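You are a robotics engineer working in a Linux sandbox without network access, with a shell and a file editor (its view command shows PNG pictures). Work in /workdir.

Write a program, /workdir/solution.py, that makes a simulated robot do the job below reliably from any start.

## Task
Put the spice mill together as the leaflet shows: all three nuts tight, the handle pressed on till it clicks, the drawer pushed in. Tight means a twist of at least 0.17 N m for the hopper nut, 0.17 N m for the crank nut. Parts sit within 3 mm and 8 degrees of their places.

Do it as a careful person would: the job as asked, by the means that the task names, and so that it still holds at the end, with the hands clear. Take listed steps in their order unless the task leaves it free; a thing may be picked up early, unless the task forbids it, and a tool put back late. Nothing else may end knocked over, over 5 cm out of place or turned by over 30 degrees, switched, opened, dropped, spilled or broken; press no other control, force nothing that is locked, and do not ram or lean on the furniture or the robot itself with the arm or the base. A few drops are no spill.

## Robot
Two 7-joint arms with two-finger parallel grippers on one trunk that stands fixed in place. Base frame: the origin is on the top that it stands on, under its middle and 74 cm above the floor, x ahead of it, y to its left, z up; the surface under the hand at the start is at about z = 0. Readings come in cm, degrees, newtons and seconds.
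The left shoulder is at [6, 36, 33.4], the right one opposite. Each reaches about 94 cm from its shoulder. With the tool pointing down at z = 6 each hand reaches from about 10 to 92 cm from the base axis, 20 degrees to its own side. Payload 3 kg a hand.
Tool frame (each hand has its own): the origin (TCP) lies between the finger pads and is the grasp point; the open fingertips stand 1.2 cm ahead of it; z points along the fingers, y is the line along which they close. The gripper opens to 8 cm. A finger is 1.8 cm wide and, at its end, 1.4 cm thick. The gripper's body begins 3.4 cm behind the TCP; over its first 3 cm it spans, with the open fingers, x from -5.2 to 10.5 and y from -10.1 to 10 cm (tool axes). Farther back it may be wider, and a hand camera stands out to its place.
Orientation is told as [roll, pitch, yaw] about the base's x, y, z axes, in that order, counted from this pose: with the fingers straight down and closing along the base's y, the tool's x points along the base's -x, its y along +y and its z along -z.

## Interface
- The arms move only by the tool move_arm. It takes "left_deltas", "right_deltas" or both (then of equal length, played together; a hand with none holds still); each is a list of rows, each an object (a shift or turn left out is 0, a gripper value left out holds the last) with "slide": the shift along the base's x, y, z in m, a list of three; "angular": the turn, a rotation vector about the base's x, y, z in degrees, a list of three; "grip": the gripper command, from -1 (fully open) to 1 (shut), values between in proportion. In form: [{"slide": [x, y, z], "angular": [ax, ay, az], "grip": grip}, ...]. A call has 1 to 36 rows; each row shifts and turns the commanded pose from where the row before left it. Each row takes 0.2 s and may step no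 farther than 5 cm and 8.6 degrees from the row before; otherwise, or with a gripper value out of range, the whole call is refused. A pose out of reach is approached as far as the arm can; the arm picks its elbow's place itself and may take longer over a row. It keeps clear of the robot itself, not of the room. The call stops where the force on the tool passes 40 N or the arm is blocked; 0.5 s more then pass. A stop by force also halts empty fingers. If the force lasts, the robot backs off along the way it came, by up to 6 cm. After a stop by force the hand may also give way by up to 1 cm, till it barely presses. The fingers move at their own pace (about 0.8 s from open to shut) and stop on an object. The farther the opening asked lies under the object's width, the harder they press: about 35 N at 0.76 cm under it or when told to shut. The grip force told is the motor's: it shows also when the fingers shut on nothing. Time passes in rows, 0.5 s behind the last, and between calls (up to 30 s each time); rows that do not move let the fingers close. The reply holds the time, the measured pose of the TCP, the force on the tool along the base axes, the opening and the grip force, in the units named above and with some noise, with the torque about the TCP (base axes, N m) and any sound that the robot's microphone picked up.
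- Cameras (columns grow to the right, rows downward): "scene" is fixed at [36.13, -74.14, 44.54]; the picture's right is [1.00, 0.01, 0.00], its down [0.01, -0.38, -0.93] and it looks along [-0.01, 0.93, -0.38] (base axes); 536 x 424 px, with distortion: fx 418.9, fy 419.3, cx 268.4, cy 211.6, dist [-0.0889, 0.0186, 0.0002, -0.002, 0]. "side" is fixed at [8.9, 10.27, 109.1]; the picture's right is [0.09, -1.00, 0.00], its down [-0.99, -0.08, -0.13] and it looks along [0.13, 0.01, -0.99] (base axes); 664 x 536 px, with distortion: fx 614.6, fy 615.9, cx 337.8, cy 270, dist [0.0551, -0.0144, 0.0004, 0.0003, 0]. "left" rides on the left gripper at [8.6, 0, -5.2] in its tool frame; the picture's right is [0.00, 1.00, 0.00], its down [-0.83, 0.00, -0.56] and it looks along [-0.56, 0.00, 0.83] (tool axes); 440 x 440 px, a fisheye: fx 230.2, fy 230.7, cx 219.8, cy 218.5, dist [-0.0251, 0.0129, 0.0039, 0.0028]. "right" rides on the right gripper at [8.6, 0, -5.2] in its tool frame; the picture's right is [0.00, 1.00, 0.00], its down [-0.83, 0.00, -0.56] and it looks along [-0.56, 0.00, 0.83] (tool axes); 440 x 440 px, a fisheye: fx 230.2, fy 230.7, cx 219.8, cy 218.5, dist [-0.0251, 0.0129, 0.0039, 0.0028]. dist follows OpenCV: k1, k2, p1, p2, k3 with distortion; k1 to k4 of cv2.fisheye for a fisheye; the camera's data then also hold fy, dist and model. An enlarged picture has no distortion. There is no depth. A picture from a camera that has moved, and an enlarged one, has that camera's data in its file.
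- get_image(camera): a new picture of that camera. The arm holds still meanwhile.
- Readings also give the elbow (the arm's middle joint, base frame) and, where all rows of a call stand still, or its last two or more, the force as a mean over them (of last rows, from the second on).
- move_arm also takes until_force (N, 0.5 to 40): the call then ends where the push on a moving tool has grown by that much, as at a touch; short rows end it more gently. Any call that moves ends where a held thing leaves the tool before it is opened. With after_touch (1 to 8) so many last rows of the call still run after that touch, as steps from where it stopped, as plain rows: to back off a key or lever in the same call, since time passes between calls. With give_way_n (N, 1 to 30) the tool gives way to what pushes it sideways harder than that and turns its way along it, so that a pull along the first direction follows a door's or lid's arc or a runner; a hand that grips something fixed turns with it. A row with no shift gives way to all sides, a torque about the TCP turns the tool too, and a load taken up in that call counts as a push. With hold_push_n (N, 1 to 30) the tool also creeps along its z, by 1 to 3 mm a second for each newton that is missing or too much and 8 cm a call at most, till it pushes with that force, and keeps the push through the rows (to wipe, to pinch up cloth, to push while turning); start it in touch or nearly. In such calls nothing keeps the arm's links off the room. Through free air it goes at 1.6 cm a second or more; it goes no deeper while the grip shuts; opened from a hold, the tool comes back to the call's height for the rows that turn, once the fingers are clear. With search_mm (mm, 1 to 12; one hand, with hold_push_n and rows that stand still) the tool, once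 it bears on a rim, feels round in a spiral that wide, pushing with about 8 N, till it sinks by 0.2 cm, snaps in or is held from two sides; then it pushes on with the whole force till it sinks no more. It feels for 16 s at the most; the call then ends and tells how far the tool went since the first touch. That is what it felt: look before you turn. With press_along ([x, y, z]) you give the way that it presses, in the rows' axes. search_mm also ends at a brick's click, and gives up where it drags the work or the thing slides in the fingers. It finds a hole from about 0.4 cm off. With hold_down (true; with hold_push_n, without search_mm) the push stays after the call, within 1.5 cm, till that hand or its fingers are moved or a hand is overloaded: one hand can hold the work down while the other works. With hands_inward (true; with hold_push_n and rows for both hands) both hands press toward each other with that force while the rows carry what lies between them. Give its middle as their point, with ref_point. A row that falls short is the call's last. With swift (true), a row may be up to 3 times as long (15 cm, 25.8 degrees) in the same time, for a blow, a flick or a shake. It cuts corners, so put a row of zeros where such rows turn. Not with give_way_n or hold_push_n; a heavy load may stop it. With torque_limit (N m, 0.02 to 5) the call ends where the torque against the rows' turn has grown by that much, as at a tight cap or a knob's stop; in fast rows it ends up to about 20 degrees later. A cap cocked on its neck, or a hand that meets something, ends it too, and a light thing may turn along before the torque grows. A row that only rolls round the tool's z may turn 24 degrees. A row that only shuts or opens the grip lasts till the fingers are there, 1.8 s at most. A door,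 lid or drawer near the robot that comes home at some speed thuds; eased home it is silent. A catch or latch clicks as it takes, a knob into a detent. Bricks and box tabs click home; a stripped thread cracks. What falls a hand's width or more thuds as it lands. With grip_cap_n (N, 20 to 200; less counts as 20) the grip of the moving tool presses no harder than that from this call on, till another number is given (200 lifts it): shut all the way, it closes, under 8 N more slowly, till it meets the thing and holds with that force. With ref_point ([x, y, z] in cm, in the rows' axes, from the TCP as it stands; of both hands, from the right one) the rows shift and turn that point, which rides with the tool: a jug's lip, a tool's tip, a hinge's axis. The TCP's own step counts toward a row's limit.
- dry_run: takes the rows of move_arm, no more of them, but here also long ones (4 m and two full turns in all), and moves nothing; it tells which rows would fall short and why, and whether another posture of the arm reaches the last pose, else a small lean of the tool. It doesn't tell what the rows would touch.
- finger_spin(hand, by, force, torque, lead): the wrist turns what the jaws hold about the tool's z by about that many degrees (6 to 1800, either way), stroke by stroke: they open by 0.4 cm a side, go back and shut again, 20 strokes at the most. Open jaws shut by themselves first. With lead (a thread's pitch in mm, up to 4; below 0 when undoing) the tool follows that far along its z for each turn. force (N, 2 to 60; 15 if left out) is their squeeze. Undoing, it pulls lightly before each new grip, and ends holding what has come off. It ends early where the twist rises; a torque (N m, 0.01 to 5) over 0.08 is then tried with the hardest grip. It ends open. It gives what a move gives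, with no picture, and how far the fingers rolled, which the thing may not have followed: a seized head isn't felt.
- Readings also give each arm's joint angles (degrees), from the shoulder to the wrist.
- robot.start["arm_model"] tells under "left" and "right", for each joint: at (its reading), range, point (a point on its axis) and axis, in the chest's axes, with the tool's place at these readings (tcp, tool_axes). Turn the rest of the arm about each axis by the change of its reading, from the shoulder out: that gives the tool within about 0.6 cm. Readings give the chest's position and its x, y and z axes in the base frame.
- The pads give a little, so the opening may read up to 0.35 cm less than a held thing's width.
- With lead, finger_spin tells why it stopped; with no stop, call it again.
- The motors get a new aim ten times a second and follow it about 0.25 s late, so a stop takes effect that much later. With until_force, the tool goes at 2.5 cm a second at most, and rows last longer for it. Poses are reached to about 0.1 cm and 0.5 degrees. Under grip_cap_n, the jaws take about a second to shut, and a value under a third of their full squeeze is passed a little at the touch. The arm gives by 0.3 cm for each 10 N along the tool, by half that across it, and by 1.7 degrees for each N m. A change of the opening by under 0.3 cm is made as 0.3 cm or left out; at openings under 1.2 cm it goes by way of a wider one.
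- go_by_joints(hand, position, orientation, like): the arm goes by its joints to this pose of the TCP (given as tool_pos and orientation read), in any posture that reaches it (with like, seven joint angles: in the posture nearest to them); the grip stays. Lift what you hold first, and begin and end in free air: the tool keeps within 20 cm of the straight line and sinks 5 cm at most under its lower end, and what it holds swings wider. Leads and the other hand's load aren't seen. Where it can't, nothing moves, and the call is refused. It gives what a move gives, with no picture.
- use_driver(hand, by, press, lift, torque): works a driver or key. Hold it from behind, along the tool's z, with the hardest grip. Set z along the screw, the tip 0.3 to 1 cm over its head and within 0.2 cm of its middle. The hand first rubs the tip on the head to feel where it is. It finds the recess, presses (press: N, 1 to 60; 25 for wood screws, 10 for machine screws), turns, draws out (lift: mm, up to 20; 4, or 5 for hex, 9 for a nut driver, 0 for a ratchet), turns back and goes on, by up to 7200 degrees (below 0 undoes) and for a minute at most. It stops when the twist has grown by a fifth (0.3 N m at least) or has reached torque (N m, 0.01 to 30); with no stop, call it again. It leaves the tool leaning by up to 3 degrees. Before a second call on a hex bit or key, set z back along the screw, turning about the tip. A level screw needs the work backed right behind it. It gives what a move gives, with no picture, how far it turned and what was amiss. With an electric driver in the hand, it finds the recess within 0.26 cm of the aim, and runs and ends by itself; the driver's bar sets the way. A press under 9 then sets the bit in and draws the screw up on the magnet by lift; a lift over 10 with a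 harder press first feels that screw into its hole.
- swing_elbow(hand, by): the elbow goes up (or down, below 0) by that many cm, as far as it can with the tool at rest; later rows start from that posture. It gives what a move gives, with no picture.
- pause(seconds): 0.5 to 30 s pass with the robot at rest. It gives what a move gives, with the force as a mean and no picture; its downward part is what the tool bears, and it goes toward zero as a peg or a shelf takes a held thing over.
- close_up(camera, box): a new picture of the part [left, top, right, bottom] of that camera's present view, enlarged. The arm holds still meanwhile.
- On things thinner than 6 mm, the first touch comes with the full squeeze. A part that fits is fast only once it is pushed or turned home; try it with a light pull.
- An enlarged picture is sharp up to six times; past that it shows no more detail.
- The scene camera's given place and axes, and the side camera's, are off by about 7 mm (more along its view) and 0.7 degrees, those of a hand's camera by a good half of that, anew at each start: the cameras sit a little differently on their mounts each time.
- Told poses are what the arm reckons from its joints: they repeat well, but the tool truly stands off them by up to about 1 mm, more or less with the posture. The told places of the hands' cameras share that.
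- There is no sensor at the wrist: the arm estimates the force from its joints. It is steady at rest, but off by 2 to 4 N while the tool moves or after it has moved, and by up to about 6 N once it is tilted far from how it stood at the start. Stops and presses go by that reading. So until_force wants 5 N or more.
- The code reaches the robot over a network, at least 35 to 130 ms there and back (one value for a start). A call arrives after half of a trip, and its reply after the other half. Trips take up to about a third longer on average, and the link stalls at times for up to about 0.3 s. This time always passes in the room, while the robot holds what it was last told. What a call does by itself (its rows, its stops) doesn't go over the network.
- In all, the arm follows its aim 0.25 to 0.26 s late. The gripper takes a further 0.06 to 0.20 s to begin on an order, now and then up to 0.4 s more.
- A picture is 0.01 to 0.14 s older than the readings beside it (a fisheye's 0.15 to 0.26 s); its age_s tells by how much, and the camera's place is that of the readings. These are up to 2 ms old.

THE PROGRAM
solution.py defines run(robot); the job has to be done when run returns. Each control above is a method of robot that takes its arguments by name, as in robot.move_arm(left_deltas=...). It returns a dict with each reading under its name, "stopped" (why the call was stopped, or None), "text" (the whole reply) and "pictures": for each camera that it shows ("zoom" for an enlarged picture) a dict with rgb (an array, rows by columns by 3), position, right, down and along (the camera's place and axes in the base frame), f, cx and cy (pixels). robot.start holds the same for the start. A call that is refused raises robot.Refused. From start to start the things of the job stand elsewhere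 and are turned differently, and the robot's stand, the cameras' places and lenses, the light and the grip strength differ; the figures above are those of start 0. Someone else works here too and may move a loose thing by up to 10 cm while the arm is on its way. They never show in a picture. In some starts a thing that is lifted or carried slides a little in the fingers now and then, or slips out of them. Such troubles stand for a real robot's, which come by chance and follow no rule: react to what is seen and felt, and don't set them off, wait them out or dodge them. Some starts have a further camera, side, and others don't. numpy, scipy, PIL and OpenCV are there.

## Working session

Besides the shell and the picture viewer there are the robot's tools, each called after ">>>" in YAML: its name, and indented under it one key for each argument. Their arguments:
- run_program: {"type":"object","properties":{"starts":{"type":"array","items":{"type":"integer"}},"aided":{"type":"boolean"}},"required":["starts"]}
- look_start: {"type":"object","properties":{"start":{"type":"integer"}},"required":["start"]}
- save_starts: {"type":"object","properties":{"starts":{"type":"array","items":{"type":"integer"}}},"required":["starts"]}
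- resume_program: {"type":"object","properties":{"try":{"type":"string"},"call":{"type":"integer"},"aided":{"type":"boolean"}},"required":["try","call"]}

Start 0 reads:
time_s: 0.0
left_tool_pos: [54.75, 27.64, 37.65]
left_orientation: [0.0, 0.0, -0.1]
left_force: [0.0, 0.0, 0.0]
left_moment: [0.0, 0.0, 0.0]
left_width: 8.01
left_grip_force: 0.0
left_joint angles: [6.7, -10.9, 2.8, 124.2, 0.6, 66.7, 9.2]
left_elbow: [8.08, 35.3, 66.01]
right_tool_pos: [63.47, -15.42, 29.52]
right_orientation: [0.0, 0.0, 0.0]
right_force: [0.0, 0.0, 0.0]
right_moment: [0.0, 0.0, 0.0]
right_width: 8.01
right_grip_force: 0.1
right_joint angles: [13.8, 12.6, 6.3, 107.7, -1.6, 59.8, 20.8]
right_elbow: [20.28, -31.62, 62.41]
chest position: [-0.0, -0.01, 33.4]
chest axes: [[1.0, -0.0004, 0.0], [0.0004, 1.0, 0.0], [0.0, 0.0, 1.0]]
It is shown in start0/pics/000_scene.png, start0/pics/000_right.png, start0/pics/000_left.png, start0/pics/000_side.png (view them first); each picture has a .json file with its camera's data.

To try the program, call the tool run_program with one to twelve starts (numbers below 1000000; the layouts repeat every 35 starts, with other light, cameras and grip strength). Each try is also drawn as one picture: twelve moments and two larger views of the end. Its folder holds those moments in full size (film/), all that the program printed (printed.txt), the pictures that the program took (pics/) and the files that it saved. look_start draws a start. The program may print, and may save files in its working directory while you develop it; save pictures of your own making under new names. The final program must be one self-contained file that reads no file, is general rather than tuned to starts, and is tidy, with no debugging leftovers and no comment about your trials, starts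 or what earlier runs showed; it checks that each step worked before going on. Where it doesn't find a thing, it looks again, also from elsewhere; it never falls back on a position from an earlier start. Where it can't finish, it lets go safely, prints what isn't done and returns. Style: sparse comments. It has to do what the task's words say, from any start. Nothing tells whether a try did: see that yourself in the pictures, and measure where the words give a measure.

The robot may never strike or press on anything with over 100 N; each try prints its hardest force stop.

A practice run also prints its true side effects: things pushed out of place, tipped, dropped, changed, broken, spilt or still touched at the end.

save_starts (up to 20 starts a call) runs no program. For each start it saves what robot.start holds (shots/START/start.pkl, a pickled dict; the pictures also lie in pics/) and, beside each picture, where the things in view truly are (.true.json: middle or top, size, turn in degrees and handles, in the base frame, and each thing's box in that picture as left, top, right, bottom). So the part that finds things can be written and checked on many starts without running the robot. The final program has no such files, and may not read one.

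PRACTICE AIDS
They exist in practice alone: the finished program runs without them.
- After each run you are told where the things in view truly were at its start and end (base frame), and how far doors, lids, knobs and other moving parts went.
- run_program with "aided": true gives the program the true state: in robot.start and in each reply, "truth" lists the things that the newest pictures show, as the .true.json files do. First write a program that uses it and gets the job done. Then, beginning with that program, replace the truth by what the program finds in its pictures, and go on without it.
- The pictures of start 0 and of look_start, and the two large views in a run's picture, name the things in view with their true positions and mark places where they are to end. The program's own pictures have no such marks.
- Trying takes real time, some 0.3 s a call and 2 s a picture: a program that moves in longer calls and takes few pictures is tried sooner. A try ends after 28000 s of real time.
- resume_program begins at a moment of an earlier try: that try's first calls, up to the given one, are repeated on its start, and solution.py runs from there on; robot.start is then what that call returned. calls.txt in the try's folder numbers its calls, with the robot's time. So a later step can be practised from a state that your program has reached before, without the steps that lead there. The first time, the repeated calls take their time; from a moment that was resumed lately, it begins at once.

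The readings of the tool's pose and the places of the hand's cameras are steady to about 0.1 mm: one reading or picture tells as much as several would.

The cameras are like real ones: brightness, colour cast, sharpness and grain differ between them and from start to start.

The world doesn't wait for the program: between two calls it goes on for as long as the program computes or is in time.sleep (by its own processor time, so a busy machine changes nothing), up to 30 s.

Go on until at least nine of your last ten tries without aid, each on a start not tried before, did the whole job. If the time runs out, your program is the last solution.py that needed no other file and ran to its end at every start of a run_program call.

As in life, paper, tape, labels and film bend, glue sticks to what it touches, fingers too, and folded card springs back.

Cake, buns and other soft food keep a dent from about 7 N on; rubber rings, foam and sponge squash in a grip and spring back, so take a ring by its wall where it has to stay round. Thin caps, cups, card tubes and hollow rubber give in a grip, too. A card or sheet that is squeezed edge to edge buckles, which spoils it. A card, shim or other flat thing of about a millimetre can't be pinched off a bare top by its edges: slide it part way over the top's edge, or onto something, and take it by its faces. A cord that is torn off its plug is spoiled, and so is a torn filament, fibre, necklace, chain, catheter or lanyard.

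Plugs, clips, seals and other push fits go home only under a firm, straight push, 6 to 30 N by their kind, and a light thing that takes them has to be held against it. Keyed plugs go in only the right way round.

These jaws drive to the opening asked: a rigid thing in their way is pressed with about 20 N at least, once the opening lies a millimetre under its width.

```bash
cd /workdir; ls -laR . | head -50; cat start0/pics/*.json; nproc; free -g; python3 -c "import cv2, scipy, numpy; print(cv2.__version__, scipy.__version__, numpy.__version__)"; python3 --version
```

```text
.:
total 16
drwxr-xr-x  4 agent agent 4096 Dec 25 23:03 .
drwxr-xr-x 22 root  root  4096 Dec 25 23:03 ..
drwxr-xr-x  2 agent agent 4096 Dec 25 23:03 pics
drwxr-xr-x  3 agent agent 4096 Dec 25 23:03 start0

./pics:
total 8
drwxr-xr-x 2 agent agent 4096 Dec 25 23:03 .
drwxr-xr-x 4 agent agent 4096 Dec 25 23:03 ..

./start0:
total 12
drwxr-xr-x 3 agent agent 4096 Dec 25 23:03 .
drwxr-xr-x 4 agent agent 4096 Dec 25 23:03 ..
drwxr-xr-x 2 agent agent 4096 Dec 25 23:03 pics

./start0/pics:
total 1288
drwxr-xr-x 2 agent agent   4096 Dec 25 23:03 .
drwxr-xr-x 3 agent agent   4096 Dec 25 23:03 ..
-rw-r--r-- 1 agent agent    265 Jan  1  1970 000_left.json
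-rw-r--r-- 1 agent agent 269544 Jan  1  1970 000_left.png
-rw-r--r-- 1 agent agent    269 Jan  1  1970 000_right.json
-rw-r--r-- 1 agent agent 269910 Jan  1  1970 000_right.png
-rw-r--r-- 1 agent agent    271 Jan  1  1970 000_scene.json
-rw-r--r-- 1 agent agent 304587 Jan  1  1970 000_scene.png
-rw-r--r-- 1 agent agent    271 Jan  1  1970 000_side.json
-rw-r--r-- 1 agent agent 442404 Jan  1  1970 000_side.png
{"position": [46.12, 27.69, 42.91], "right": [0.0019, 1.0, 0.0018], "down": [0.8272, -0.0026, 0.562], "along": [0.562, 0.0005, -0.8272], "f": 230.2, "cx": 219.8, "cy": 218.5, "fy": 230.7, "dist": [-0.0251, 0.0129, 0.0039, 0.0028], "model": "fisheye", "age_s": 0.23}{"position": [54.79, -15.38, 34.69], "right": [0.0002, 1.0, 0.0022], "down": [0.8268, -0.0013, 0.5624], "along": [0.5624, 0.0016, -0.8268], "f": 230.2, "cx": 219.8, "cy": 218.5, "fy": 230.7, "dist": [-0.0251, 0.0129, 0.0039, 0.0028], "model": "fisheye", "age_s": 0.219}{"position": [36.13, -74.14, 44.54], "right": [0.9999, 0.014, 0.0], "down": [0.0053, -0.3759, -0.9266], "along": [-0.013, 0.9266, -0.3759], "f": 418.9, "cx": 268.4, "cy": 211.6, "fy": 419.3, "dist": [-0.0889, 0.0186, 0.0002, -0.002, 0], "model": "radial", "age_s": 0.107}{"position": [8.9, 10.27, 109.1], "right": [0.0855, -0.9963, 0.0], "down": [-0.9873, -0.0847, -0.1343], "along": [0.1338, 0.0115, -0.9909], "f": 614.6, "cx": 337.8, "cy": 270.0, "fy": 615.9, "dist": [0.0551, -0.0144, 0.0004, 0.0003, 0], "model": "radial", "age_s": 0.098}2
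               total        used        free      shared  buff/cache   available
Mem:               3           0           3           0           0           3
Swap:              0           0           0
4.12.0 1.16.1 2.3.5
Python 3.13.15
```

View /workdir/start0/pics/000_scene.png

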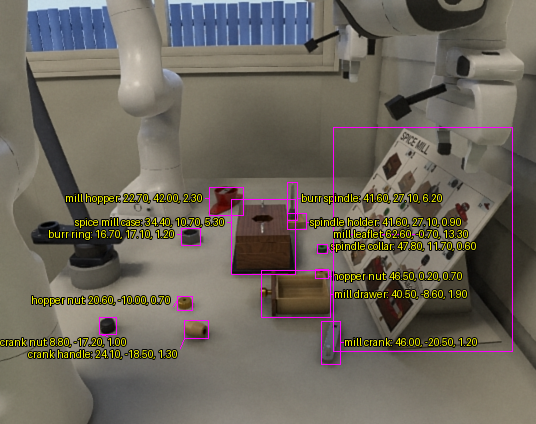

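View /workdir/start0/pics/000_side.png

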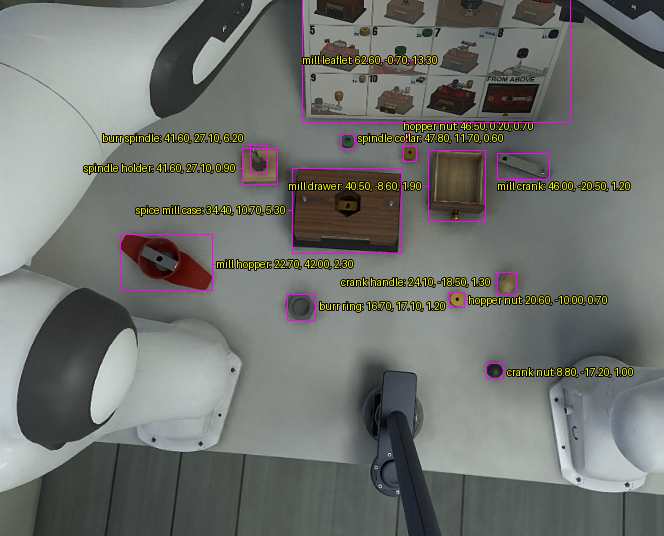

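View /workdir/start0/pics/000_right.png

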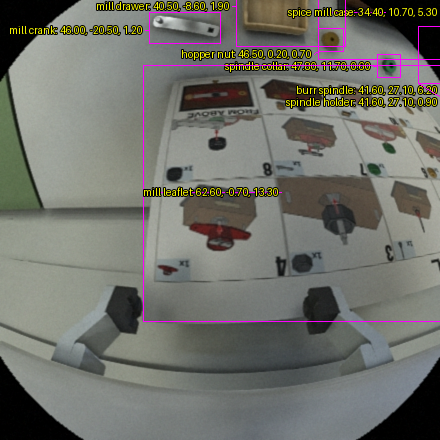

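View /workdir/start0/pics/000_left.png

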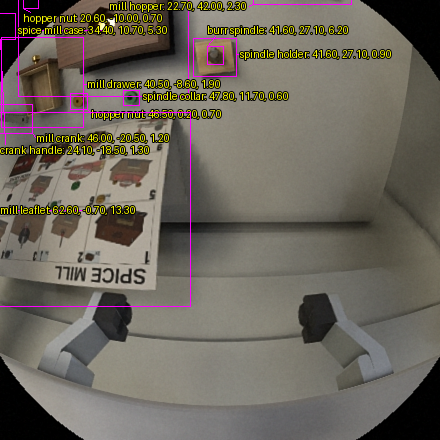

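>>> save_starts:
  starts: [0,1,2,3,4,5,6,7,8,9,10,11,12,13,14,15,16,17,18,19]

```text
shots/0: start.pkl, pics/000_scene.true.json, pics/000_right.true.json, pics/000_left.true.json, pics/000_side.true.json
shots/1: start.pkl, pics/000_scene.true.json, pics/000_right.true.json, pics/000_left.true.json, pics/000_side.true.json
shots/2: start.pkl, pics/000_scene.true.json, pics/000_right.true.json, pics/000_left.true.json, pics/000_side.true.json
shots/3: start.pkl, pics/000_scene.true.json, pics/000_right.true.json, pics/000_left.true.json, pics/000_side.true.json
shots/4: start.pkl, pics/000_scene.true.json, pics/000_right.true.json, pics/000_left.true.json, pics/000_side.true.json
shots/5: start.pkl, pics/000_scene.true.json, pics/000_right.true.json, pics/000_left.true.json, pics/000_side.true.json
shots/6: start.pkl, pics/000_scene.true.json, pics/000_right.true.json, pics/000_left.true.json, pics/000_side.true.json
shots/7: start.pkl, pics/000_scene.true.json, pics/000_right.true.json, pics/000_left.true.json, pics/000_side.true.json
shots/8: start.pkl, pics/000_scene.true.json, pics/000_right.true.json, pics/000_left.true.json, pics/000_side.true.json
shots/9: start.pkl, pics/000_scene.true.json, pics/000_right.true.json, pics/000_left.true.json, pics/000_side.true.json
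shots/10: start.pkl, pics/000_scene.true.json, pics/000_right.true.json, pics/000_left.true.json, pics/000_side.true.json
shots/11: start.pkl, pics/000_scene.true.json, pics/000_right.true.json, pics/000_left.true.json, pics/000_side.true.json
shots/12: start.pkl, pics/000_scene.true.json, pics/000_right.true.json, pics/000_left.true.json, pics/000_side.true.json
shots/13: start.pkl, pics/000_scene.true.json, pics/000_right.true.json, pics/000_left.true.json, pics/000_side.true.json
shots/14: start.pkl, pics/000_scene.true.json, pics/000_right.true.json, pics/000_left.true.json, pics/000_side.true.json
shots/15: start.pkl, pics/000_scene.true.json, pics/000_right.true.json, pics/000_left.true.json, pics/000_side.true.json
shots/16: start.pkl, pics/000_scene.true.json, pics/000_right.true.json, pics/000_left.true.json, pics/000_side.true.json
shots/17: start.pkl, pics/000_scene.true.json, pics/000_right.true.json, pics/000_left.true.json, pics/000_side.true.json
shots/18: start.pkl, pics/000_scene.true.json, pics/000_right.true.json, pics/000_left.true.json, pics/000_side.true.json
shots/19: start.pkl, pics/000_scene.true.json, pics/000_right.true.json, pics/000_left.true.json, pics/000_side.true.json
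```

>>> save_starts:
  starts: [20,21,22,23,24,25,26,27,28,29,30,31,32,33,34]

```text
shots/20: start.pkl, pics/000_scene.true.json, pics/000_right.true.json, pics/000_left.true.json, pics/000_side.true.json
shots/21: start.pkl, pics/000_scene.true.json, pics/000_right.true.json, pics/000_left.true.json, pics/000_side.true.json
shots/22: start.pkl, pics/000_scene.true.json, pics/000_right.true.json, pics/000_left.true.json, pics/000_side.true.json
shots/23: start.pkl, pics/000_scene.true.json, pics/000_right.true.json, pics/000_left.true.json, pics/000_side.true.json
shots/24: start.pkl, pics/000_scene.true.json, pics/000_right.true.json, pics/000_left.true.json, pics/000_side.true.json
shots/25: start.pkl, pics/000_scene.true.json, pics/000_right.true.json, pics/000_left.true.json, pics/000_side.true.json
shots/26: start.pkl, pics/000_scene.true.json, pics/000_right.true.json, pics/000_left.true.json, pics/000_side.true.json
shots/27: start.pkl, pics/000_scene.true.json, pics/000_right.true.json, pics/000_left.true.json, pics/000_side.true.json
shots/28: start.pkl, pics/000_scene.true.json, pics/000_right.true.json, pics/000_left.true.json, pics/000_side.true.json
shots/29: start.pkl, pics/000_scene.true.json, pics/000_right.true.json, pics/000_left.true.json, pics/000_side.true.json
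shots/30: start.pkl, pics/000_scene.true.json, pics/000_right.true.json, pics/000_left.true.json, pics/000_side.true.json
shots/31: start.pkl, pics/000_scene.true.json, pics/000_right.true.json, pics/000_left.true.json, pics/000_side.true.json
shots/32: start.pkl, pics/000_scene.true.json, pics/000_right.true.json, pics/000_left.true.json, pics/000_side.true.json
shots/33: start.pkl, pics/000_scene.true.json, pics/000_right.true.json, pics/000_left.true.json, pics/000_side.true.json
shots/34: start.pkl, pics/000_scene.true.json, pics/000_right.true.json, pics/000_left.true.json, pics/000_side.true.json
```

```bash
cd /workdir; ls shots/0 shots/0/pics; cat shots/0/pics/000_side.true.json; echo; python3 -c "
import pickle
d=pickle.load(open('shots/0/start.pkl','rb'))
for k,v in d.items():
    if k=='pictures':
        for c,p in v.items(): print(c,{a:(b.shape if hasattr(b,'shape') and a=='rgb' else b) for a,b in p.items()})
    else: print(k,':',v)
"
```

```text
shots/0:
pics
start.pkl

shots/0/pics:
000_left.json
000_left.png
000_left.true.json
000_right.json
000_right.png
000_right.true.json
000_scene.json
000_scene.png
000_scene.true.json
000_side.json
000_side.png
000_side.true.json
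{"time_s": 0.0, "things": [{"name": "spice mill case", "centre": [34.4, 10.7, 5.3], "size": [19.0, 13.2, 10.5], "yaw": -88.0, "tilt": 0, "foot_top_z": [0.0, 10.5], "box": [292, 168, 401, 253]}, {"name": "burr spindle", "centre": [41.6, 27.1, 6.2], "size": [2.6, 2.6, 10.8], "yaw": -83.0, "tilt": 0, "foot_top_z": [0.8, 11.6], "box": [250, 145, 267, 172]}, {"name": "burr ring", "centre": [16.7, 17.1, 1.2], "size": [4.2, 4.8, 2.4], "yaw": -110.0, "tilt": 0, "foot_top_z": [0.0, 2.4], "box": [287, 294, 315, 320]}, {"name": "mill hopper", "centre": [22.7, 42.0, 2.3], "size": [17.4, 7.2, 4.5], "yaw": 69.0, "tilt": 0, "foot_top_z": [0.0, 4.5], "box": [120, 234, 212, 290]}, {"name": "spindle collar", "centre": [47.8, 11.7, 0.6], "size": [2.4, 2.4, 1.1], "yaw": -104.0, "tilt": 0, "foot_top_z": [0.0, 1.1], "box": [341, 134, 354, 148]}, {"name": "mill crank", "centre": [46.0, -20.5, 1.2], "size": [9.2, 1.8, 2.4], "yaw": -106.0, "tilt": 0, "foot_top_z": [0.0, 2.4], "box": [497, 153, 549, 179]}, {"name": "mill drawer", "centre": [40.5, -8.6, 1.9], "size": [9.6, 12.3, 3.8], "yaw": -89.0, "tilt": 0, "foot_top_z": [0.0, 3.9], "box": [428, 150, 485, 221]}, {"name": "hopper nut", "centre": [20.6, -10.0, 0.7], "size": [2.5, 2.5, 1.3], "yaw": -23.0, "tilt": 0, "foot_top_z": [0.0, 1.3], "box": [449, 292, 464, 307]}, {"name": "hopper nut", "centre": [46.5, 0.2, 0.7], "size": [2.5, 2.5, 1.3], "yaw": -53.0, "tilt": 0, "foot_top_z": [0.0, 1.3], "box": [403, 146, 416, 161]}, {"name": "crank nut", "centre": [8.8, -17.2, 1.0], "size": [2.5, 2.5, 2.0], "yaw": -4.0, "tilt": 0, "foot_top_z": [0.0, 2.0], "box": [486, 363, 503, 378]}, {"name": "crank handle", "centre": [24.1, -18.5, 1.3], "size": [2.6, 2.6, 3.5], "yaw": 155.0, "tilt": 94, "foot_top_z": [-0.1, 2.7], "box": [497, 272, 516, 294]}, {"name": "mill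 leaflet", "centre": [62.6, -0.7, 13.3], "size": [42.0, 19.3, 26.5], "yaw": -86.0, "tilt": 0, "foot_top_z": [0.0, 26.5], "box": [302, -6, 570, 122]}, {"name": "spindle holder", "centre": [41.6, 27.1, 0.9], "size": [6.0, 6.0, 1.8], "yaw": -83.0, "tilt": 0, "foot_top_z": [0.0, 1.8], "box": [242, 148, 277, 184]}]}
stopped : None
text : time_s: 0.0
left_tool_pos: [54.75, 27.64, 37.65]
left_orientation: [0.0, 0.0, -0.1]
left_force: [0.0, 0.0, 0.0]
left_moment: [0.0, 0.0, 0.0]
left_width: 8.01
left_grip_force: 0.0
left_joint angles: [6.7, -10.9, 2.8, 124.2, 0.6, 66.7, 9.2]
left_elbow: [8.08, 35.3, 66.01]
right_tool_pos: [63.47, -15.42, 29.52]
right_orientation: [0.0, 0.0, 0.0]
right_force: [0.0, 0.0, 0.0]
right_moment: [0.0, 0.0, 0.0]
right_width: 8.01
right_grip_force: 0.1
right_joint angles: [13.8, 12.6, 6.3, 107.7, -1.6, 59.8, 20.8]
right_elbow: [20.28, -31.62, 62.41]
chest position: [-0.0, -0.01, 33.4]
chest axes: [[1.0, -0.0004, 0.0], [0.0004, 1.0, 0.0], [0.0, 0.0, 1.0]]
time_s : 0.0
left_tool_pos : [54.75, 27.64, 37.65]
left_orientation : [0.0, 0.0, -0.1]
left_force : [0.0, 0.0, 0.0]
left_moment : [0.0, 0.0, 0.0]
left_width : 8.01
left_grip_force : 0.0
left_joint angles : [6.7, -10.9, 2.8, 124.2, 0.6, 66.7, 9.2]
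left_elbow : [8.08, 35.3, 66.01]
right_tool_pos : [63.47, -15.42, 29.52]
right_orientation : [0.0, 0.0, 0.0]
right_force : [0.0, 0.0, 0.0]
right_moment : [0.0, 0.0, 0.0]
right_width : 8.01
right_grip_force : 0.1
right_joint angles : [13.8, 12.6, 6.3, 107.7, -1.6, 59.8, 20.8]
right_elbow : [20.28, -31.62, 62.41]
chest position : [-0.0, -0.01, 33.4]
chest axes : [[1.0, -0.0004, 0.0], [0.0004, 1.0, 0.0], [0.0, 0.0, 1.0]]
scene {'position': array([ 36.13, -74.14,  44.54]), 'right': array([0.9999, 0.014 , 0.    ]), 'down': array([ 0.0053, -0.3759, -0.9266]), 'along': array([-0.013 ,  0.9266, -0.3759]), 'f': 418.9, 'cx': 268.4, 'cy': 211.6, 'fy': 419.3, 'dist': array([-0.0889,  0.0186,  0.0002, -0.002 ,  0.    ]), 'model': 'radial', 'age_s': 0.107, 'rgb': (424, 536, 3)}
right {'position': array([ 54.79, -15.38,  34.69]), 'right': array([2.0e-04, 1.0e+00, 2.2e-03]), 'down': array([ 0.8268, -0.0013,  0.5624]), 'along': array([ 0.5624,  0.0016, -0.8268]), 'f': 230.2, 'cx': 219.8, 'cy': 218.5, 'fy': 230.7, 'dist': array([-0.0251,  0.0129,  0.0039,  0.0028]), 'model': 'fisheye', 'age_s': 0.219, 'rgb': (440, 440, 3)}
left {'position': array([46.12, 27.69, 42.91]), 'right': array([0.0019, 1.    , 0.0018]), 'down': array([ 0.8272, -0.0026,  0.562 ]), 'along': array([ 5.620e-01,  5.000e-04, -8.272e-01]), 'f': 230.2, 'cx': 219.8, 'cy': 218.5, 'fy': 230.7, 'dist': array([-0.0251,  0.0129,  0.0039,  0.0028]), 'model': 'fisheye', 'age_s': 0.23, 'rgb': (440, 440, 3)}
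side {'position': array([  8.9 ,  10.27, 109.1 ]), 'right': array([ 0.0855, -0.9963,  0.    ]), 'down': array([-0.9873, -0.0847, -0.1343]), 'along': array([ 0.1338,  0.0115, -0.9909]), 'f': 614.6, 'cx': 337.8, 'cy': 270.0, 'fy': 615.9, 'dist': array([ 0.0551, -0.0144,  0.0004,  0.0003,  0.    ]), 'model': 'radial', 'age_s': 0.098, 'rgb': (536, 664, 3)}
arm_model : {'left': {'at': [6.69, -10.92, 2.84, 124.24, 0.58, 66.7, 9.18], 'range': [[-164.0, 164.0], [-99.0, 99.0], [-164.0, 164.0], [6.0, 174.0], [-164.0, 164.0], [-33.0, 179.0], [-209.0, 119.0]], 'point': [[6.0, 36.0, 0.0], [6.0, 36.0, 0.0], [0.05, 36.7, 31.03], [8.04, 35.35, 32.59], [46.05, 29.07, 24.96], [46.05, 29.07, 24.96], [54.73, 27.66, 14.25]], 'axis': [[0.0, 0.0, -1.0], [0.1166, 0.9932, 0.0], [0.1882, -0.0221, -0.9819], [0.1648, 0.9863, 0.0094], [-0.9062, 0.1476, 0.3961], [0.1609, 0.987, 0.0001], [0.0006, -0.0002, 1.0]], 'slides': [False, False, False, False, False, False, False], 'tcp': [54.73, 27.66, 4.25], 'tool_axes': [[-1.0, 0.0013, 0.0006], [0.0013, 1.0, 0.0002], [-0.0006, 0.0002, -1.0]]}, 'right': {'at': [13.84, 12.64, 6.29, 107.68, -1.59, 59.76, 20.77], 'range': [[-164.0, 164.0], [-99.0, 99.0], [-164.0, 164.0], [6.0, 174.0], [-164.0, 164.0], [-33.0, 179.0], [-209.0, 119.0]], 'point': [[6.0, -36.0, 0.0], [6.0, -36.0, 0.0], [12.71, -34.35, 30.84], [20.27, -31.55, 29.04], [55.25, -18.52, 16.83], [55.25, -18.52, 16.83], [63.48, -15.4, 6.14]], 'axis': [[0.0, 0.0, 1.0], [-0.2392, 0.971, 0.0], [0.2124, 0.0523, 0.9758], [-0.3416, 0.9396, 0.024], [0.8078, 0.3065, -0.5035], [-0.3548, 0.935, 0.0], [0.0002, 0.0001, -1.0]], 'slides': [False, False, False, False, False, False, False], 'tcp': [63.48, -15.4, -3.86], 'tool_axes': [[-1.0, -0.0002, -0.0002], [-0.0002, 1.0, 0.0001], [0.0002, 0.0001, -1.0]]}}
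```

```bash
cd /workdir; mkdir -p tools v; cat > tools/mont.py <<'E'
import pickle,cv2,numpy as np,sys
def load(s): return pickle.load(open(f'/workdir/shots/{s}/start.pkl','rb'))
def mont(ims,cols,w=None):
    if w is None: w=max(i.shape[1] for i in ims)
    ims=[cv2.resize(i,(w,int(i.shape[0]*w/i.shape[1])),interpolation=cv2.INTER_AREA if w<i.shape[1] else cv2.INTER_CUBIC) for i in ims]
    h=max(i.shape[0] for i in ims)
    rows=(len(ims)+cols-1)//cols
    o=np.zeros((rows*h,cols*w,3),np.uint8)
    for k,i in enumerate(ims): o[k//cols*h:k//cols*h+i.shape[0],k%cols*w:k%cols*w+w]=i
    return o
E
python3 -c "
import sys; sys.path.insert(0,'tools')
from mont import *
import json,glob
for a in range(3):
    ims=[]
    for s in range(a*12,min(35,a*12+12)):
        d=load(s); im=d['pictures']['scene']['rgb'][:,:,::-1].copy(); cv2.putText(im,str(s),(5,25),0,0.9,(0,255,255),2); ims.append(im)
    cv2.imwrite(f'v/scene{a}.png',mont(ims,4,480))
for s in range(35):
    d=load(s); print(s,list(d['pictures']),d['pictures']['scene']['position'],d['pictures']['scene']['rgb'].shape,d['pictures']['left']['rgb'].shape,d['pictures']['left']['f'],d['left_tool_pos'],d['right_tool_pos'],d['left_orientation'],d['chest position'], d['arm_model']['left']['point'][0], d['pictures'].get('side',{}).get('position'))
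"
```

```text
0 ['scene', 'right', 'left', 'side'] [ 36.13 -74.14  44.54] (424, 536, 3) (440, 440, 3) 230.2 [54.75, 27.64, 37.65] [63.47, -15.42, 29.52] [0.0, 0.0, -0.1] [-0.0, -0.01, 33.4] [6.0, 36.0, 0.0] [  8.9   10.27 109.1 ]
1 ['scene', 'right', 'left', 'side'] [ 46.92 -71.38  54.35] (424, 536, 3) (440, 440, 3) 230.2 [53.57, 44.5, 30.41] [57.39, -6.82, 35.23] [-0.1, 0.0, -0.1] [0.0, 0.0, 33.39] [6.0, 36.0, 0.0] [  6.12   2.98 107.94]
2 ['scene', 'right', 'left', 'side'] [ 44.51 -80.57  52.86] (424, 536, 3) (440, 440, 3) 230.2 [41.61, 52.76, 30.5] [56.56, 9.29, 31.71] [0.1, 0.0, -0.1] [-0.01, -0.01, 33.4] [6.0, 36.0, 0.0] [-6.0000e-02 -2.6900e+00  1.1408e+02]
3 ['scene', 'right', 'left', 'side'] [ 11.92 -70.91  52.32] (424, 536, 3) (440, 440, 3) 230.2 [56.6, 30.1, 31.62] [62.62, -14.13, 38.27] [0.0, 0.0, -0.1] [-0.02, -0.01, 33.4] [6.0, 36.0, 0.0] [ 52.28 -78.37 104.21]
4 ['scene', 'right', 'left', 'side'] [ 32.   -87.45  45.15] (424, 536, 3) (440, 440, 3) 230.2 [52.98, 28.81, 36.03] [65.45, -23.74, 35.25] [0.0, 0.0, 0.0] [-0.0, -0.0, 33.4] [6.0, 36.0, 0.0] [ 4.82 65.27 78.88]
5 ['scene', 'right', 'left', 'side'] [ 40.74 -85.2   59.9 ] (424, 536, 3) (440, 440, 3) 230.2 [54.33, 18.93, 32.35] [58.08, -23.93, 36.43] [0.0, 0.0, 0.1] [0.01, 0.0, 33.39] [6.0, 36.0, 0.0] [  3.62 -14.76 115.02]
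6 ['scene', 'right', 'left', 'side'] [  59.6  -131.81   38.59] (424, 536, 3) (440, 440, 3) 230.2 [54.55, 7.16, 32.15] [50.85, -43.37, 35.54] [0.0, 0.0, 0.0] [-0.0, -0.0, 33.4] [6.0, 36.0, 0.0] [  3.98   4.32 114.01]
7 ['scene', 'right', 'left', 'side'] [ -0.9  -98.26  54.47] (424, 536, 3) (440, 440, 3) 230.2 [65.2, 3.61, 30.64] [41.23, -51.75, 36.45] [0.0, 0.0, 0.0] [-0.02, 0.0, 33.42] [6.0, 36.0, 0.0] [-10.78  16.06  89.49]
8 ['scene', 'right', 'left', 'side'] [ 62.99 -75.66  36.82] (424, 536, 3) (440, 440, 3) 230.2 [54.02, 41.81, 30.26] [51.07, -11.12, 37.46] [0.0, 0.0, -0.1] [0.0, -0.01, 33.38] [6.0, 36.0, 0.0] [ -2.72   0.59 110.9 ]
9 ['scene', 'right', 'left', 'side'] [ 54.34 -76.01  44.52] (424, 536, 3) (440, 440, 3) 230.2 [56.28, 37.88, 30.44] [62.08, -15.57, 29.38] [0.0, 0.0, -0.1] [-0.01, -0.0, 33.4] [6.0, 36.0, 0.0] [  8.86  -0.82 103.47]
10 ['scene', 'right', 'left', 'side'] [ 55.9  -77.07  46.18] (424, 536, 3) (440, 440, 3) 230.2 [54.58, 11.86, 37.49] [58.61, -28.15, 32.58] [0.0, 0.0, 0.0] [0.01, 0.01, 33.42] [6.0, 36.0, 0.0] [  8.6   -3.82 103.94]
11 ['scene', 'right', 'left', 'side'] [-9.46  0.51 88.48] (424, 536, 3) (440, 440, 3) 230.2 [54.82, 11.38, 29.22] [46.25, -23.59, 29.11] [0.0, 0.0, 0.0] [-0.0, -0.0, 33.39] [6.0, 36.0, 0.0] [   7.02 -106.85   91.21]
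12 ['scene', 'right', 'left', 'side'] [  58.56 -126.03   73.88] (424, 536, 3) (440, 440, 3) 230.2 [55.19, 19.84, 28.29] [47.82, -25.93, 37.66] [-0.1, 0.0, -0.1] [-0.01, 0.01, 33.38] [6.0, 36.0, 0.0] [  9.3  -70.33  93.73]
13 ['scene', 'right', 'left', 'side'] [ 18.9  -68.44  36.65] (424, 536, 3) (440, 440, 3) 230.2 [50.12, 38.33, 34.4] [58.76, -11.01, 33.55] [0.0, 0.0, 0.0] [0.01, -0.0, 33.4] [6.0, 36.0, 0.0] [ 9.42 81.73 71.35]
14 ['scene', 'right', 'left', 'side'] [ 10.93 -95.45  46.38] (424, 536, 3) (440, 440, 3) 230.2 [66.1, 22.22, 33.97] [51.98, -26.96, 36.35] [0.0, 0.0, 0.0] [0.0, -0.0, 33.39] [6.0, 36.0, 0.0] [  57.86 -116.18   84.99]
15 ['scene', 'right', 'left', 'side'] [ 60.39 -77.18  46.25] (424, 536, 3) (440, 440, 3) 230.2 [62.77, 21.65, 28.67] [50.67, -19.04, 38.32] [0.0, 0.0, 0.0] [0.0, -0.01, 33.42] [6.0, 36.0, 0.0] [ 12.05 -58.36  81.46]
16 ['scene', 'right', 'left', 'side'] [  0.41 -96.01  50.9 ] (424, 536, 3) (440, 440, 3) 230.2 [48.5, 2.13, 30.75] [44.24, -50.58, 33.17] [0.0, -0.1, 0.0] [0.02, 0.0, 33.39] [6.0, 36.0, 0.0] [ 14.01 -96.91 113.5 ]
17 ['scene', 'right', 'left', 'side'] [ 41.52 -75.92  43.71] (424, 536, 3) (440, 440, 3) 230.2 [50.88, 23.47, 28.1] [57.34, -21.98, 31.51] [0.0, 0.0, -0.1] [0.01, -0.02, 33.4] [6.0, 36.0, 0.0] [ 0.34 66.93 74.44]
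18 ['scene', 'right', 'left', 'side'] [ 63.32 -80.32  51.64] (424, 536, 3) (440, 440, 3) 230.2 [52.05, 9.04, 36.57] [58.83, -29.92, 33.76] [-0.1, 0.1, 0.1] [0.03, -0.01, 33.41] [6.0, 36.0, 0.0] [15.52 62.72 71.53]
19 ['scene', 'right', 'left', 'side'] [ 46.03 -75.5   44.53] (424, 536, 3) (440, 440, 3) 230.2 [56.24, 27.96, 32.03] [49.39, -22.07, 37.31] [0.0, 0.1, 0.1] [0.01, -0.01, 33.43] [6.0, 36.0, 0.0] [ 10.72  -2.61 108.2 ]
20 ['scene', 'right', 'left', 'side'] [  49.46 -131.85   60.5 ] (424, 536, 3) (440, 440, 3) 230.2 [58.25, 9.67, 38.15] [52.26, -42.51, 36.86] [0.0, 0.0, 0.1] [-0.01, 0.01, 33.4] [6.0, 36.0, 0.0] [ -1.2   13.66 111.38]
21 ['scene', 'right', 'left', 'side'] [ 34.96 -88.74  49.6 ] (424, 536, 3) (440, 440, 3) 230.2 [55.78, 4.36, 36.05] [38.1, -34.4, 33.2] [0.0, 0.1, 0.0] [-0.0, -0.0, 33.42] [6.0, 36.0, 0.0] [  6.41   3.23 105.58]
22 ['scene', 'right', 'left', 'side'] [ 60.47 -79.98  41.77] (424, 536, 3) (440, 440, 3) 230.2 [55.21, 17.18, 35.53] [53.01, -29.04, 30.28] [0.0, 0.0, 0.0] [-0.01, -0.0, 33.4] [6.0, 36.0, 0.0] [ 12.5  -67.25  74.54]
23 ['scene', 'right', 'left', 'side'] [  28.98 -134.31   52.46] (424, 536, 3) (440, 440, 3) 230.2 [56.13, 0.33, 35.1] [53.19, -43.43, 36.93] [0.0, 0.1, 0.0] [-0.02, -0.0, 33.39] [6.0, 36.0, 0.0] [-11.84  24.65  87.71]
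24 ['scene', 'right', 'left', 'side'] [ 47.65 -80.59  48.37] (424, 536, 3) (440, 440, 3) 230.2 [57.7, 33.0, 37.24] [57.51, -17.58, 32.73] [0.0, 0.0, -0.2] [0.0, 0.01, 33.41] [6.0, 36.0, 0.0] [ -1.17   3.55 108.67]
25 ['scene', 'right', 'left', 'side'] [ 57.88 -77.67  44.71] (424, 536, 3) (440, 440, 3) 230.2 [45.23, 28.4, 35.36] [59.88, -11.03, 37.16] [0.0, 0.0, 0.0] [-0.01, -0.0, 33.41] [6.0, 36.0, 0.0] [  1.52   1.04 102.56]
26 ['scene', 'right', 'left', 'side'] [45.69 93.   55.14] (424, 536, 3) (440, 440, 3) 230.2 [45.43, 49.46, 34.84] [54.33, 4.75, 32.32] [0.0, 0.0, -0.1] [0.01, 0.02, 33.39] [6.0, 36.0, 0.0] [  0.69  11.81 109.59]
27 ['scene', 'right', 'left', 'side'] [  20.65 -112.79   54.07] (424, 536, 3) (440, 440, 3) 230.2 [67.47, 18.24, 38.33] [53.82, -31.02, 27.73] [-0.1, 0.0, -0.1] [-0.01, 0.0, 33.4] [6.0, 36.0, 0.0] [  4.72   2.55 105.9 ]
28 ['scene', 'right', 'left', 'side'] [ 33.06 -93.71  45.36] (424, 536, 3) (440, 440, 3) 230.2 [55.33, 2.89, 38.03] [49.53, -39.71, 33.81] [-0.2, -0.1, 0.2] [0.0, 0.01, 33.39] [6.0, 36.0, 0.0] [  0.36 -19.47 112.57]
29 ['scene', 'right', 'left', 'side'] [ 36.69 -67.65  54.07] (424, 536, 3) (440, 440, 3) 230.2 [50.22, 45.23, 32.14] [60.48, -0.49, 29.75] [0.0, 0.0, 0.1] [-0.01, -0.01, 33.41] [6.0, 36.0, 0.0] [ -0.54  -4.22 105.92]
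30 ['scene', 'right', 'left', 'side'] [ 49.77 -97.32  70.28] (424, 536, 3) (440, 440, 3) 230.2 [51.84, 38.2, 37.63] [48.3, -4.79, 36.53] [0.0, 0.0, 0.0] [-0.02, -0.01, 33.41] [6.0, 36.0, 0.0] [  1.58  11.07 116.96]
31 ['scene', 'right', 'left', 'side'] [  21.1  -112.22   37.27] (424, 536, 3) (440, 440, 3) 230.2 [62.16, -1.03, 37.97] [44.87, -50.19, 33.61] [0.0, 0.0, -0.2] [0.03, 0.02, 33.4] [6.0, 36.0, 0.0] [-5.79 27.46 90.13]
32 ['scene', 'right', 'left', 'side'] [ 15.95 -89.65  37.03] (424, 536, 3) (440, 440, 3) 230.2 [60.4, 16.98, 33.07] [48.75, -25.97, 30.09] [0.0, 0.0, 0.0] [-0.01, 0.01, 33.4] [6.0, 36.0, 0.0] [  0.27 -94.08 100.9 ]
33 ['scene', 'right', 'left', 'side'] [ 23.34 -93.28  39.22] (424, 536, 3) (440, 440, 3) 230.2 [51.6, 15.69, 34.05] [51.46, -27.0, 35.44] [0.0, 0.0, -0.1] [-0.01, -0.02, 33.4] [6.0, 36.0, 0.0] [  6.91 -11.75 107.88]
34 ['scene', 'right', 'left', 'side'] [ 46.38 -88.51  40.15] (424, 536, 3) (440, 440, 3) 230.2 [58.92, 18.31, 33.38] [53.52, -28.99, 33.46] [0.0, 0.0, 0.0] [0.02, -0.01, 33.39] [6.0, 36.0, 0.0] [  8.68  -4.76 110.73]
```

View /workdir/v/scene0.png

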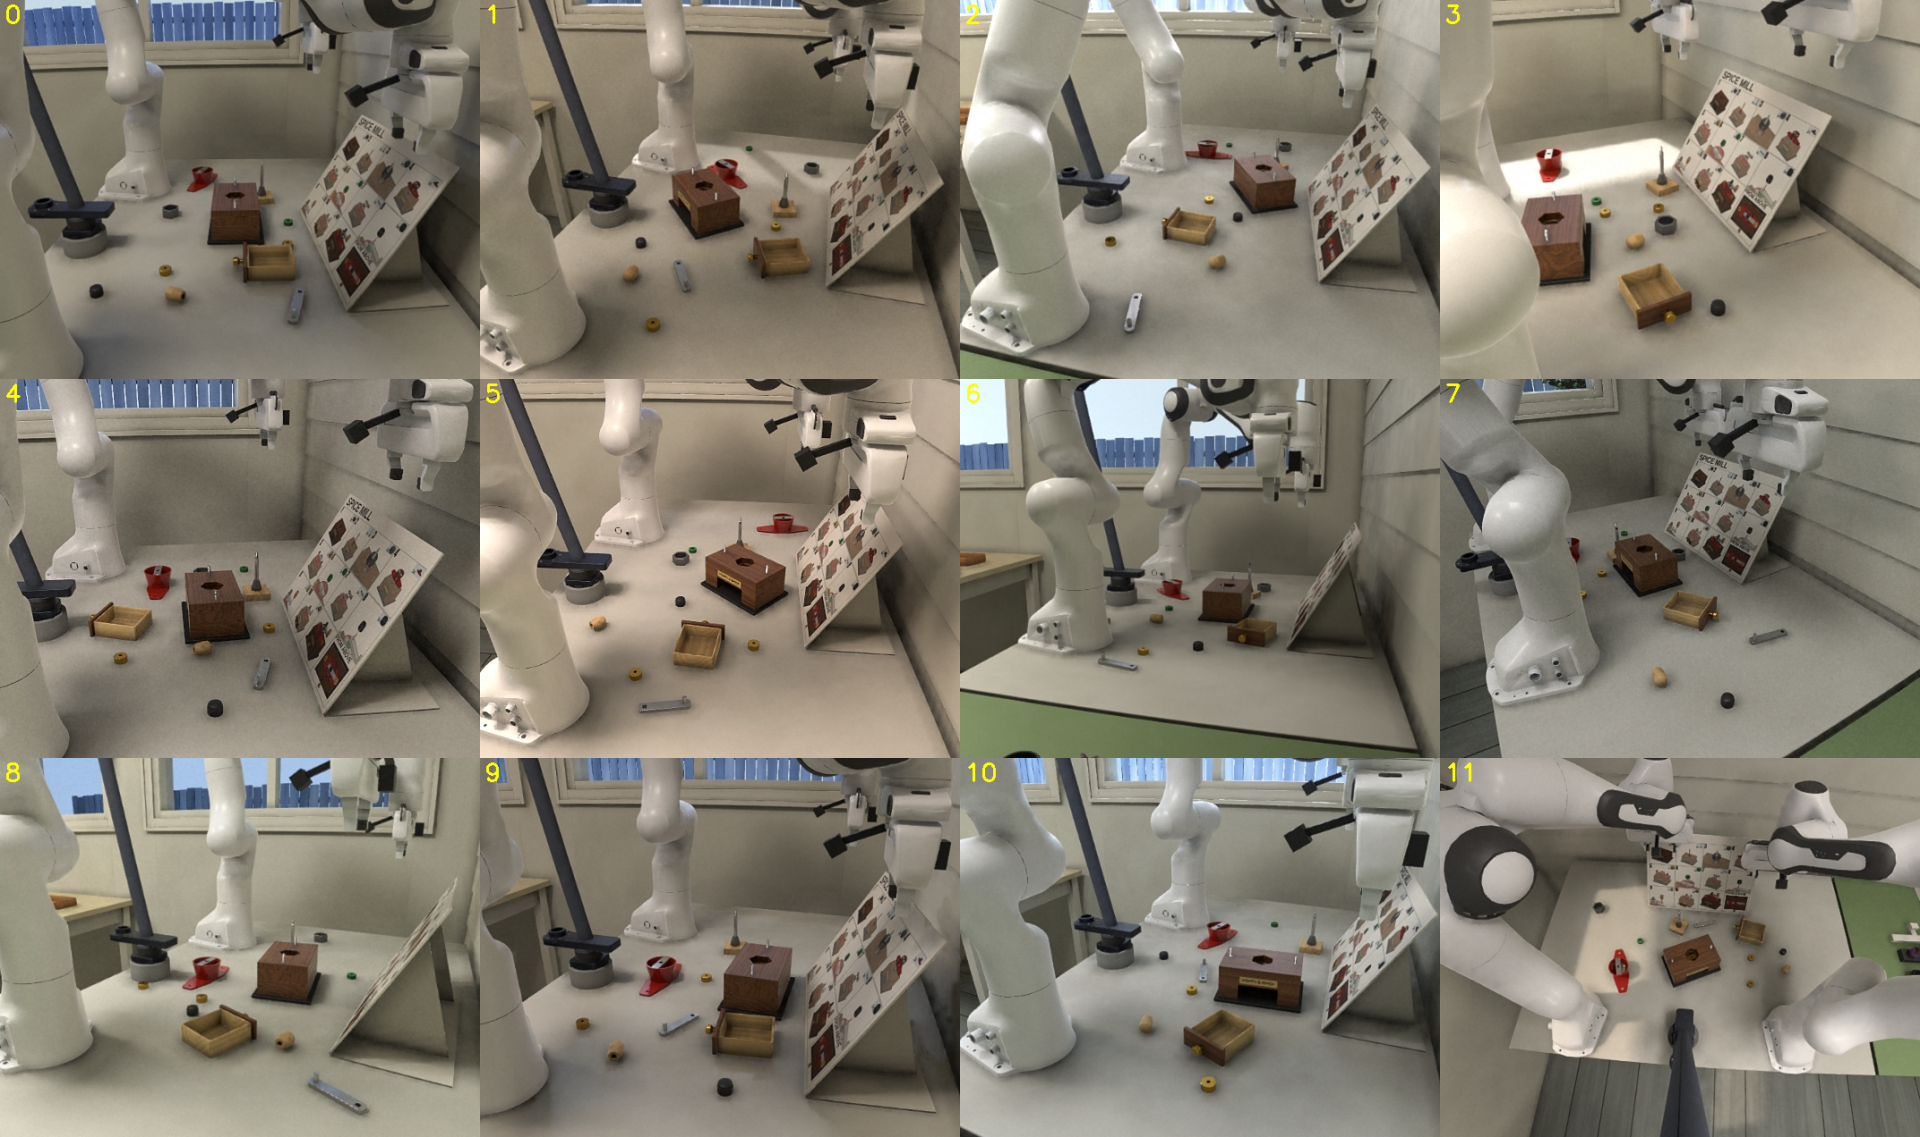

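View /workdir/v/scene1.png

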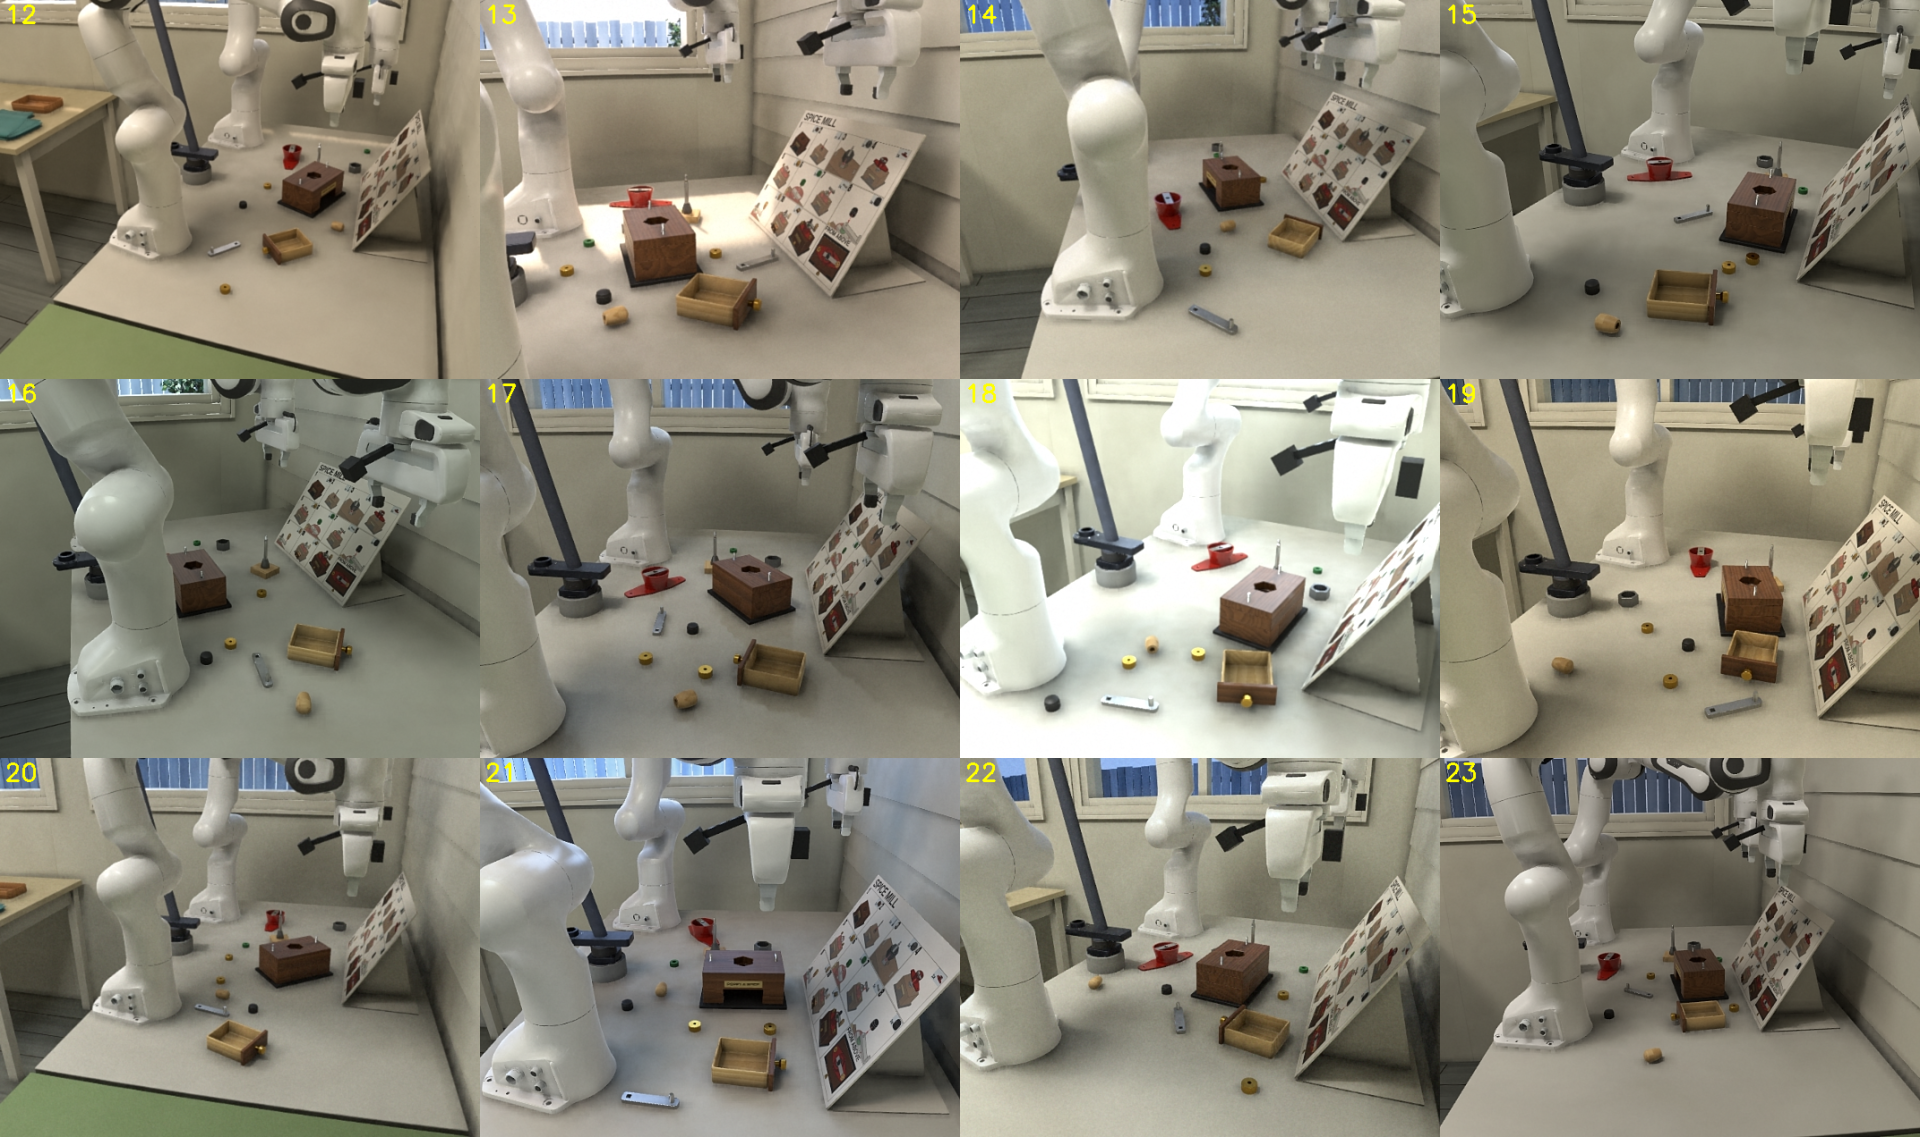

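```bash
cd /workdir; python3 -c "
import sys; sys.path.insert(0,'tools')
from mont import *
import json,glob
for a in range(3):
    ims=[]
    for s in range(a*12,min(35,a*12+12)):
        d=load(s); im=d['pictures']['side']['rgb'][:,:,::-1].copy(); cv2.putText(im,str(s),(5,25),0,0.9,(0,255,255),2); ims.append(im)
    cv2.imwrite(f'v/side{a}.png',mont(ims,4,500))
T={}
for s in range(35):
    th={}
    for c in ['scene','side','left','right']:
        n={}
        for t in json.load(open(f'shots/{s}/pics/000_{c}.true.json'))['things']:
            th[(t['name'],tuple(t['centre']))]=t
    T[s]=sorted(th.values(),key=lambda t:t['name'])
    for t in T[s]: t.pop('box')
json.dump(T,open('truth_all.json','w'))
names=sorted({t['name'] for s in T for t in T[s]})
print(names)
for n in names:
    print(n)
    print('  sizes',sorted({tuple(t['size']) for s in T for t in T[s] if t['name']==n}))
    c=np.array([t['centre'] for s in T for t in T[s] if t['name']==n]); print('  n',len(c),c.min(0),c.max(0), 'tilt',sorted({t['tilt'] for s in T for t in T[s] if t['name']==n}))
    print('  yaw',[t['yaw'] for s in T for t in T[s] if t['name']==n])
"
```

```text
Traceback (most recent call last):
  File "<string>", line 18, in <module>
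    for t in T[s]: t.pop('box')
                   ~~~~~^^^^^^^
KeyError: 'box'
```

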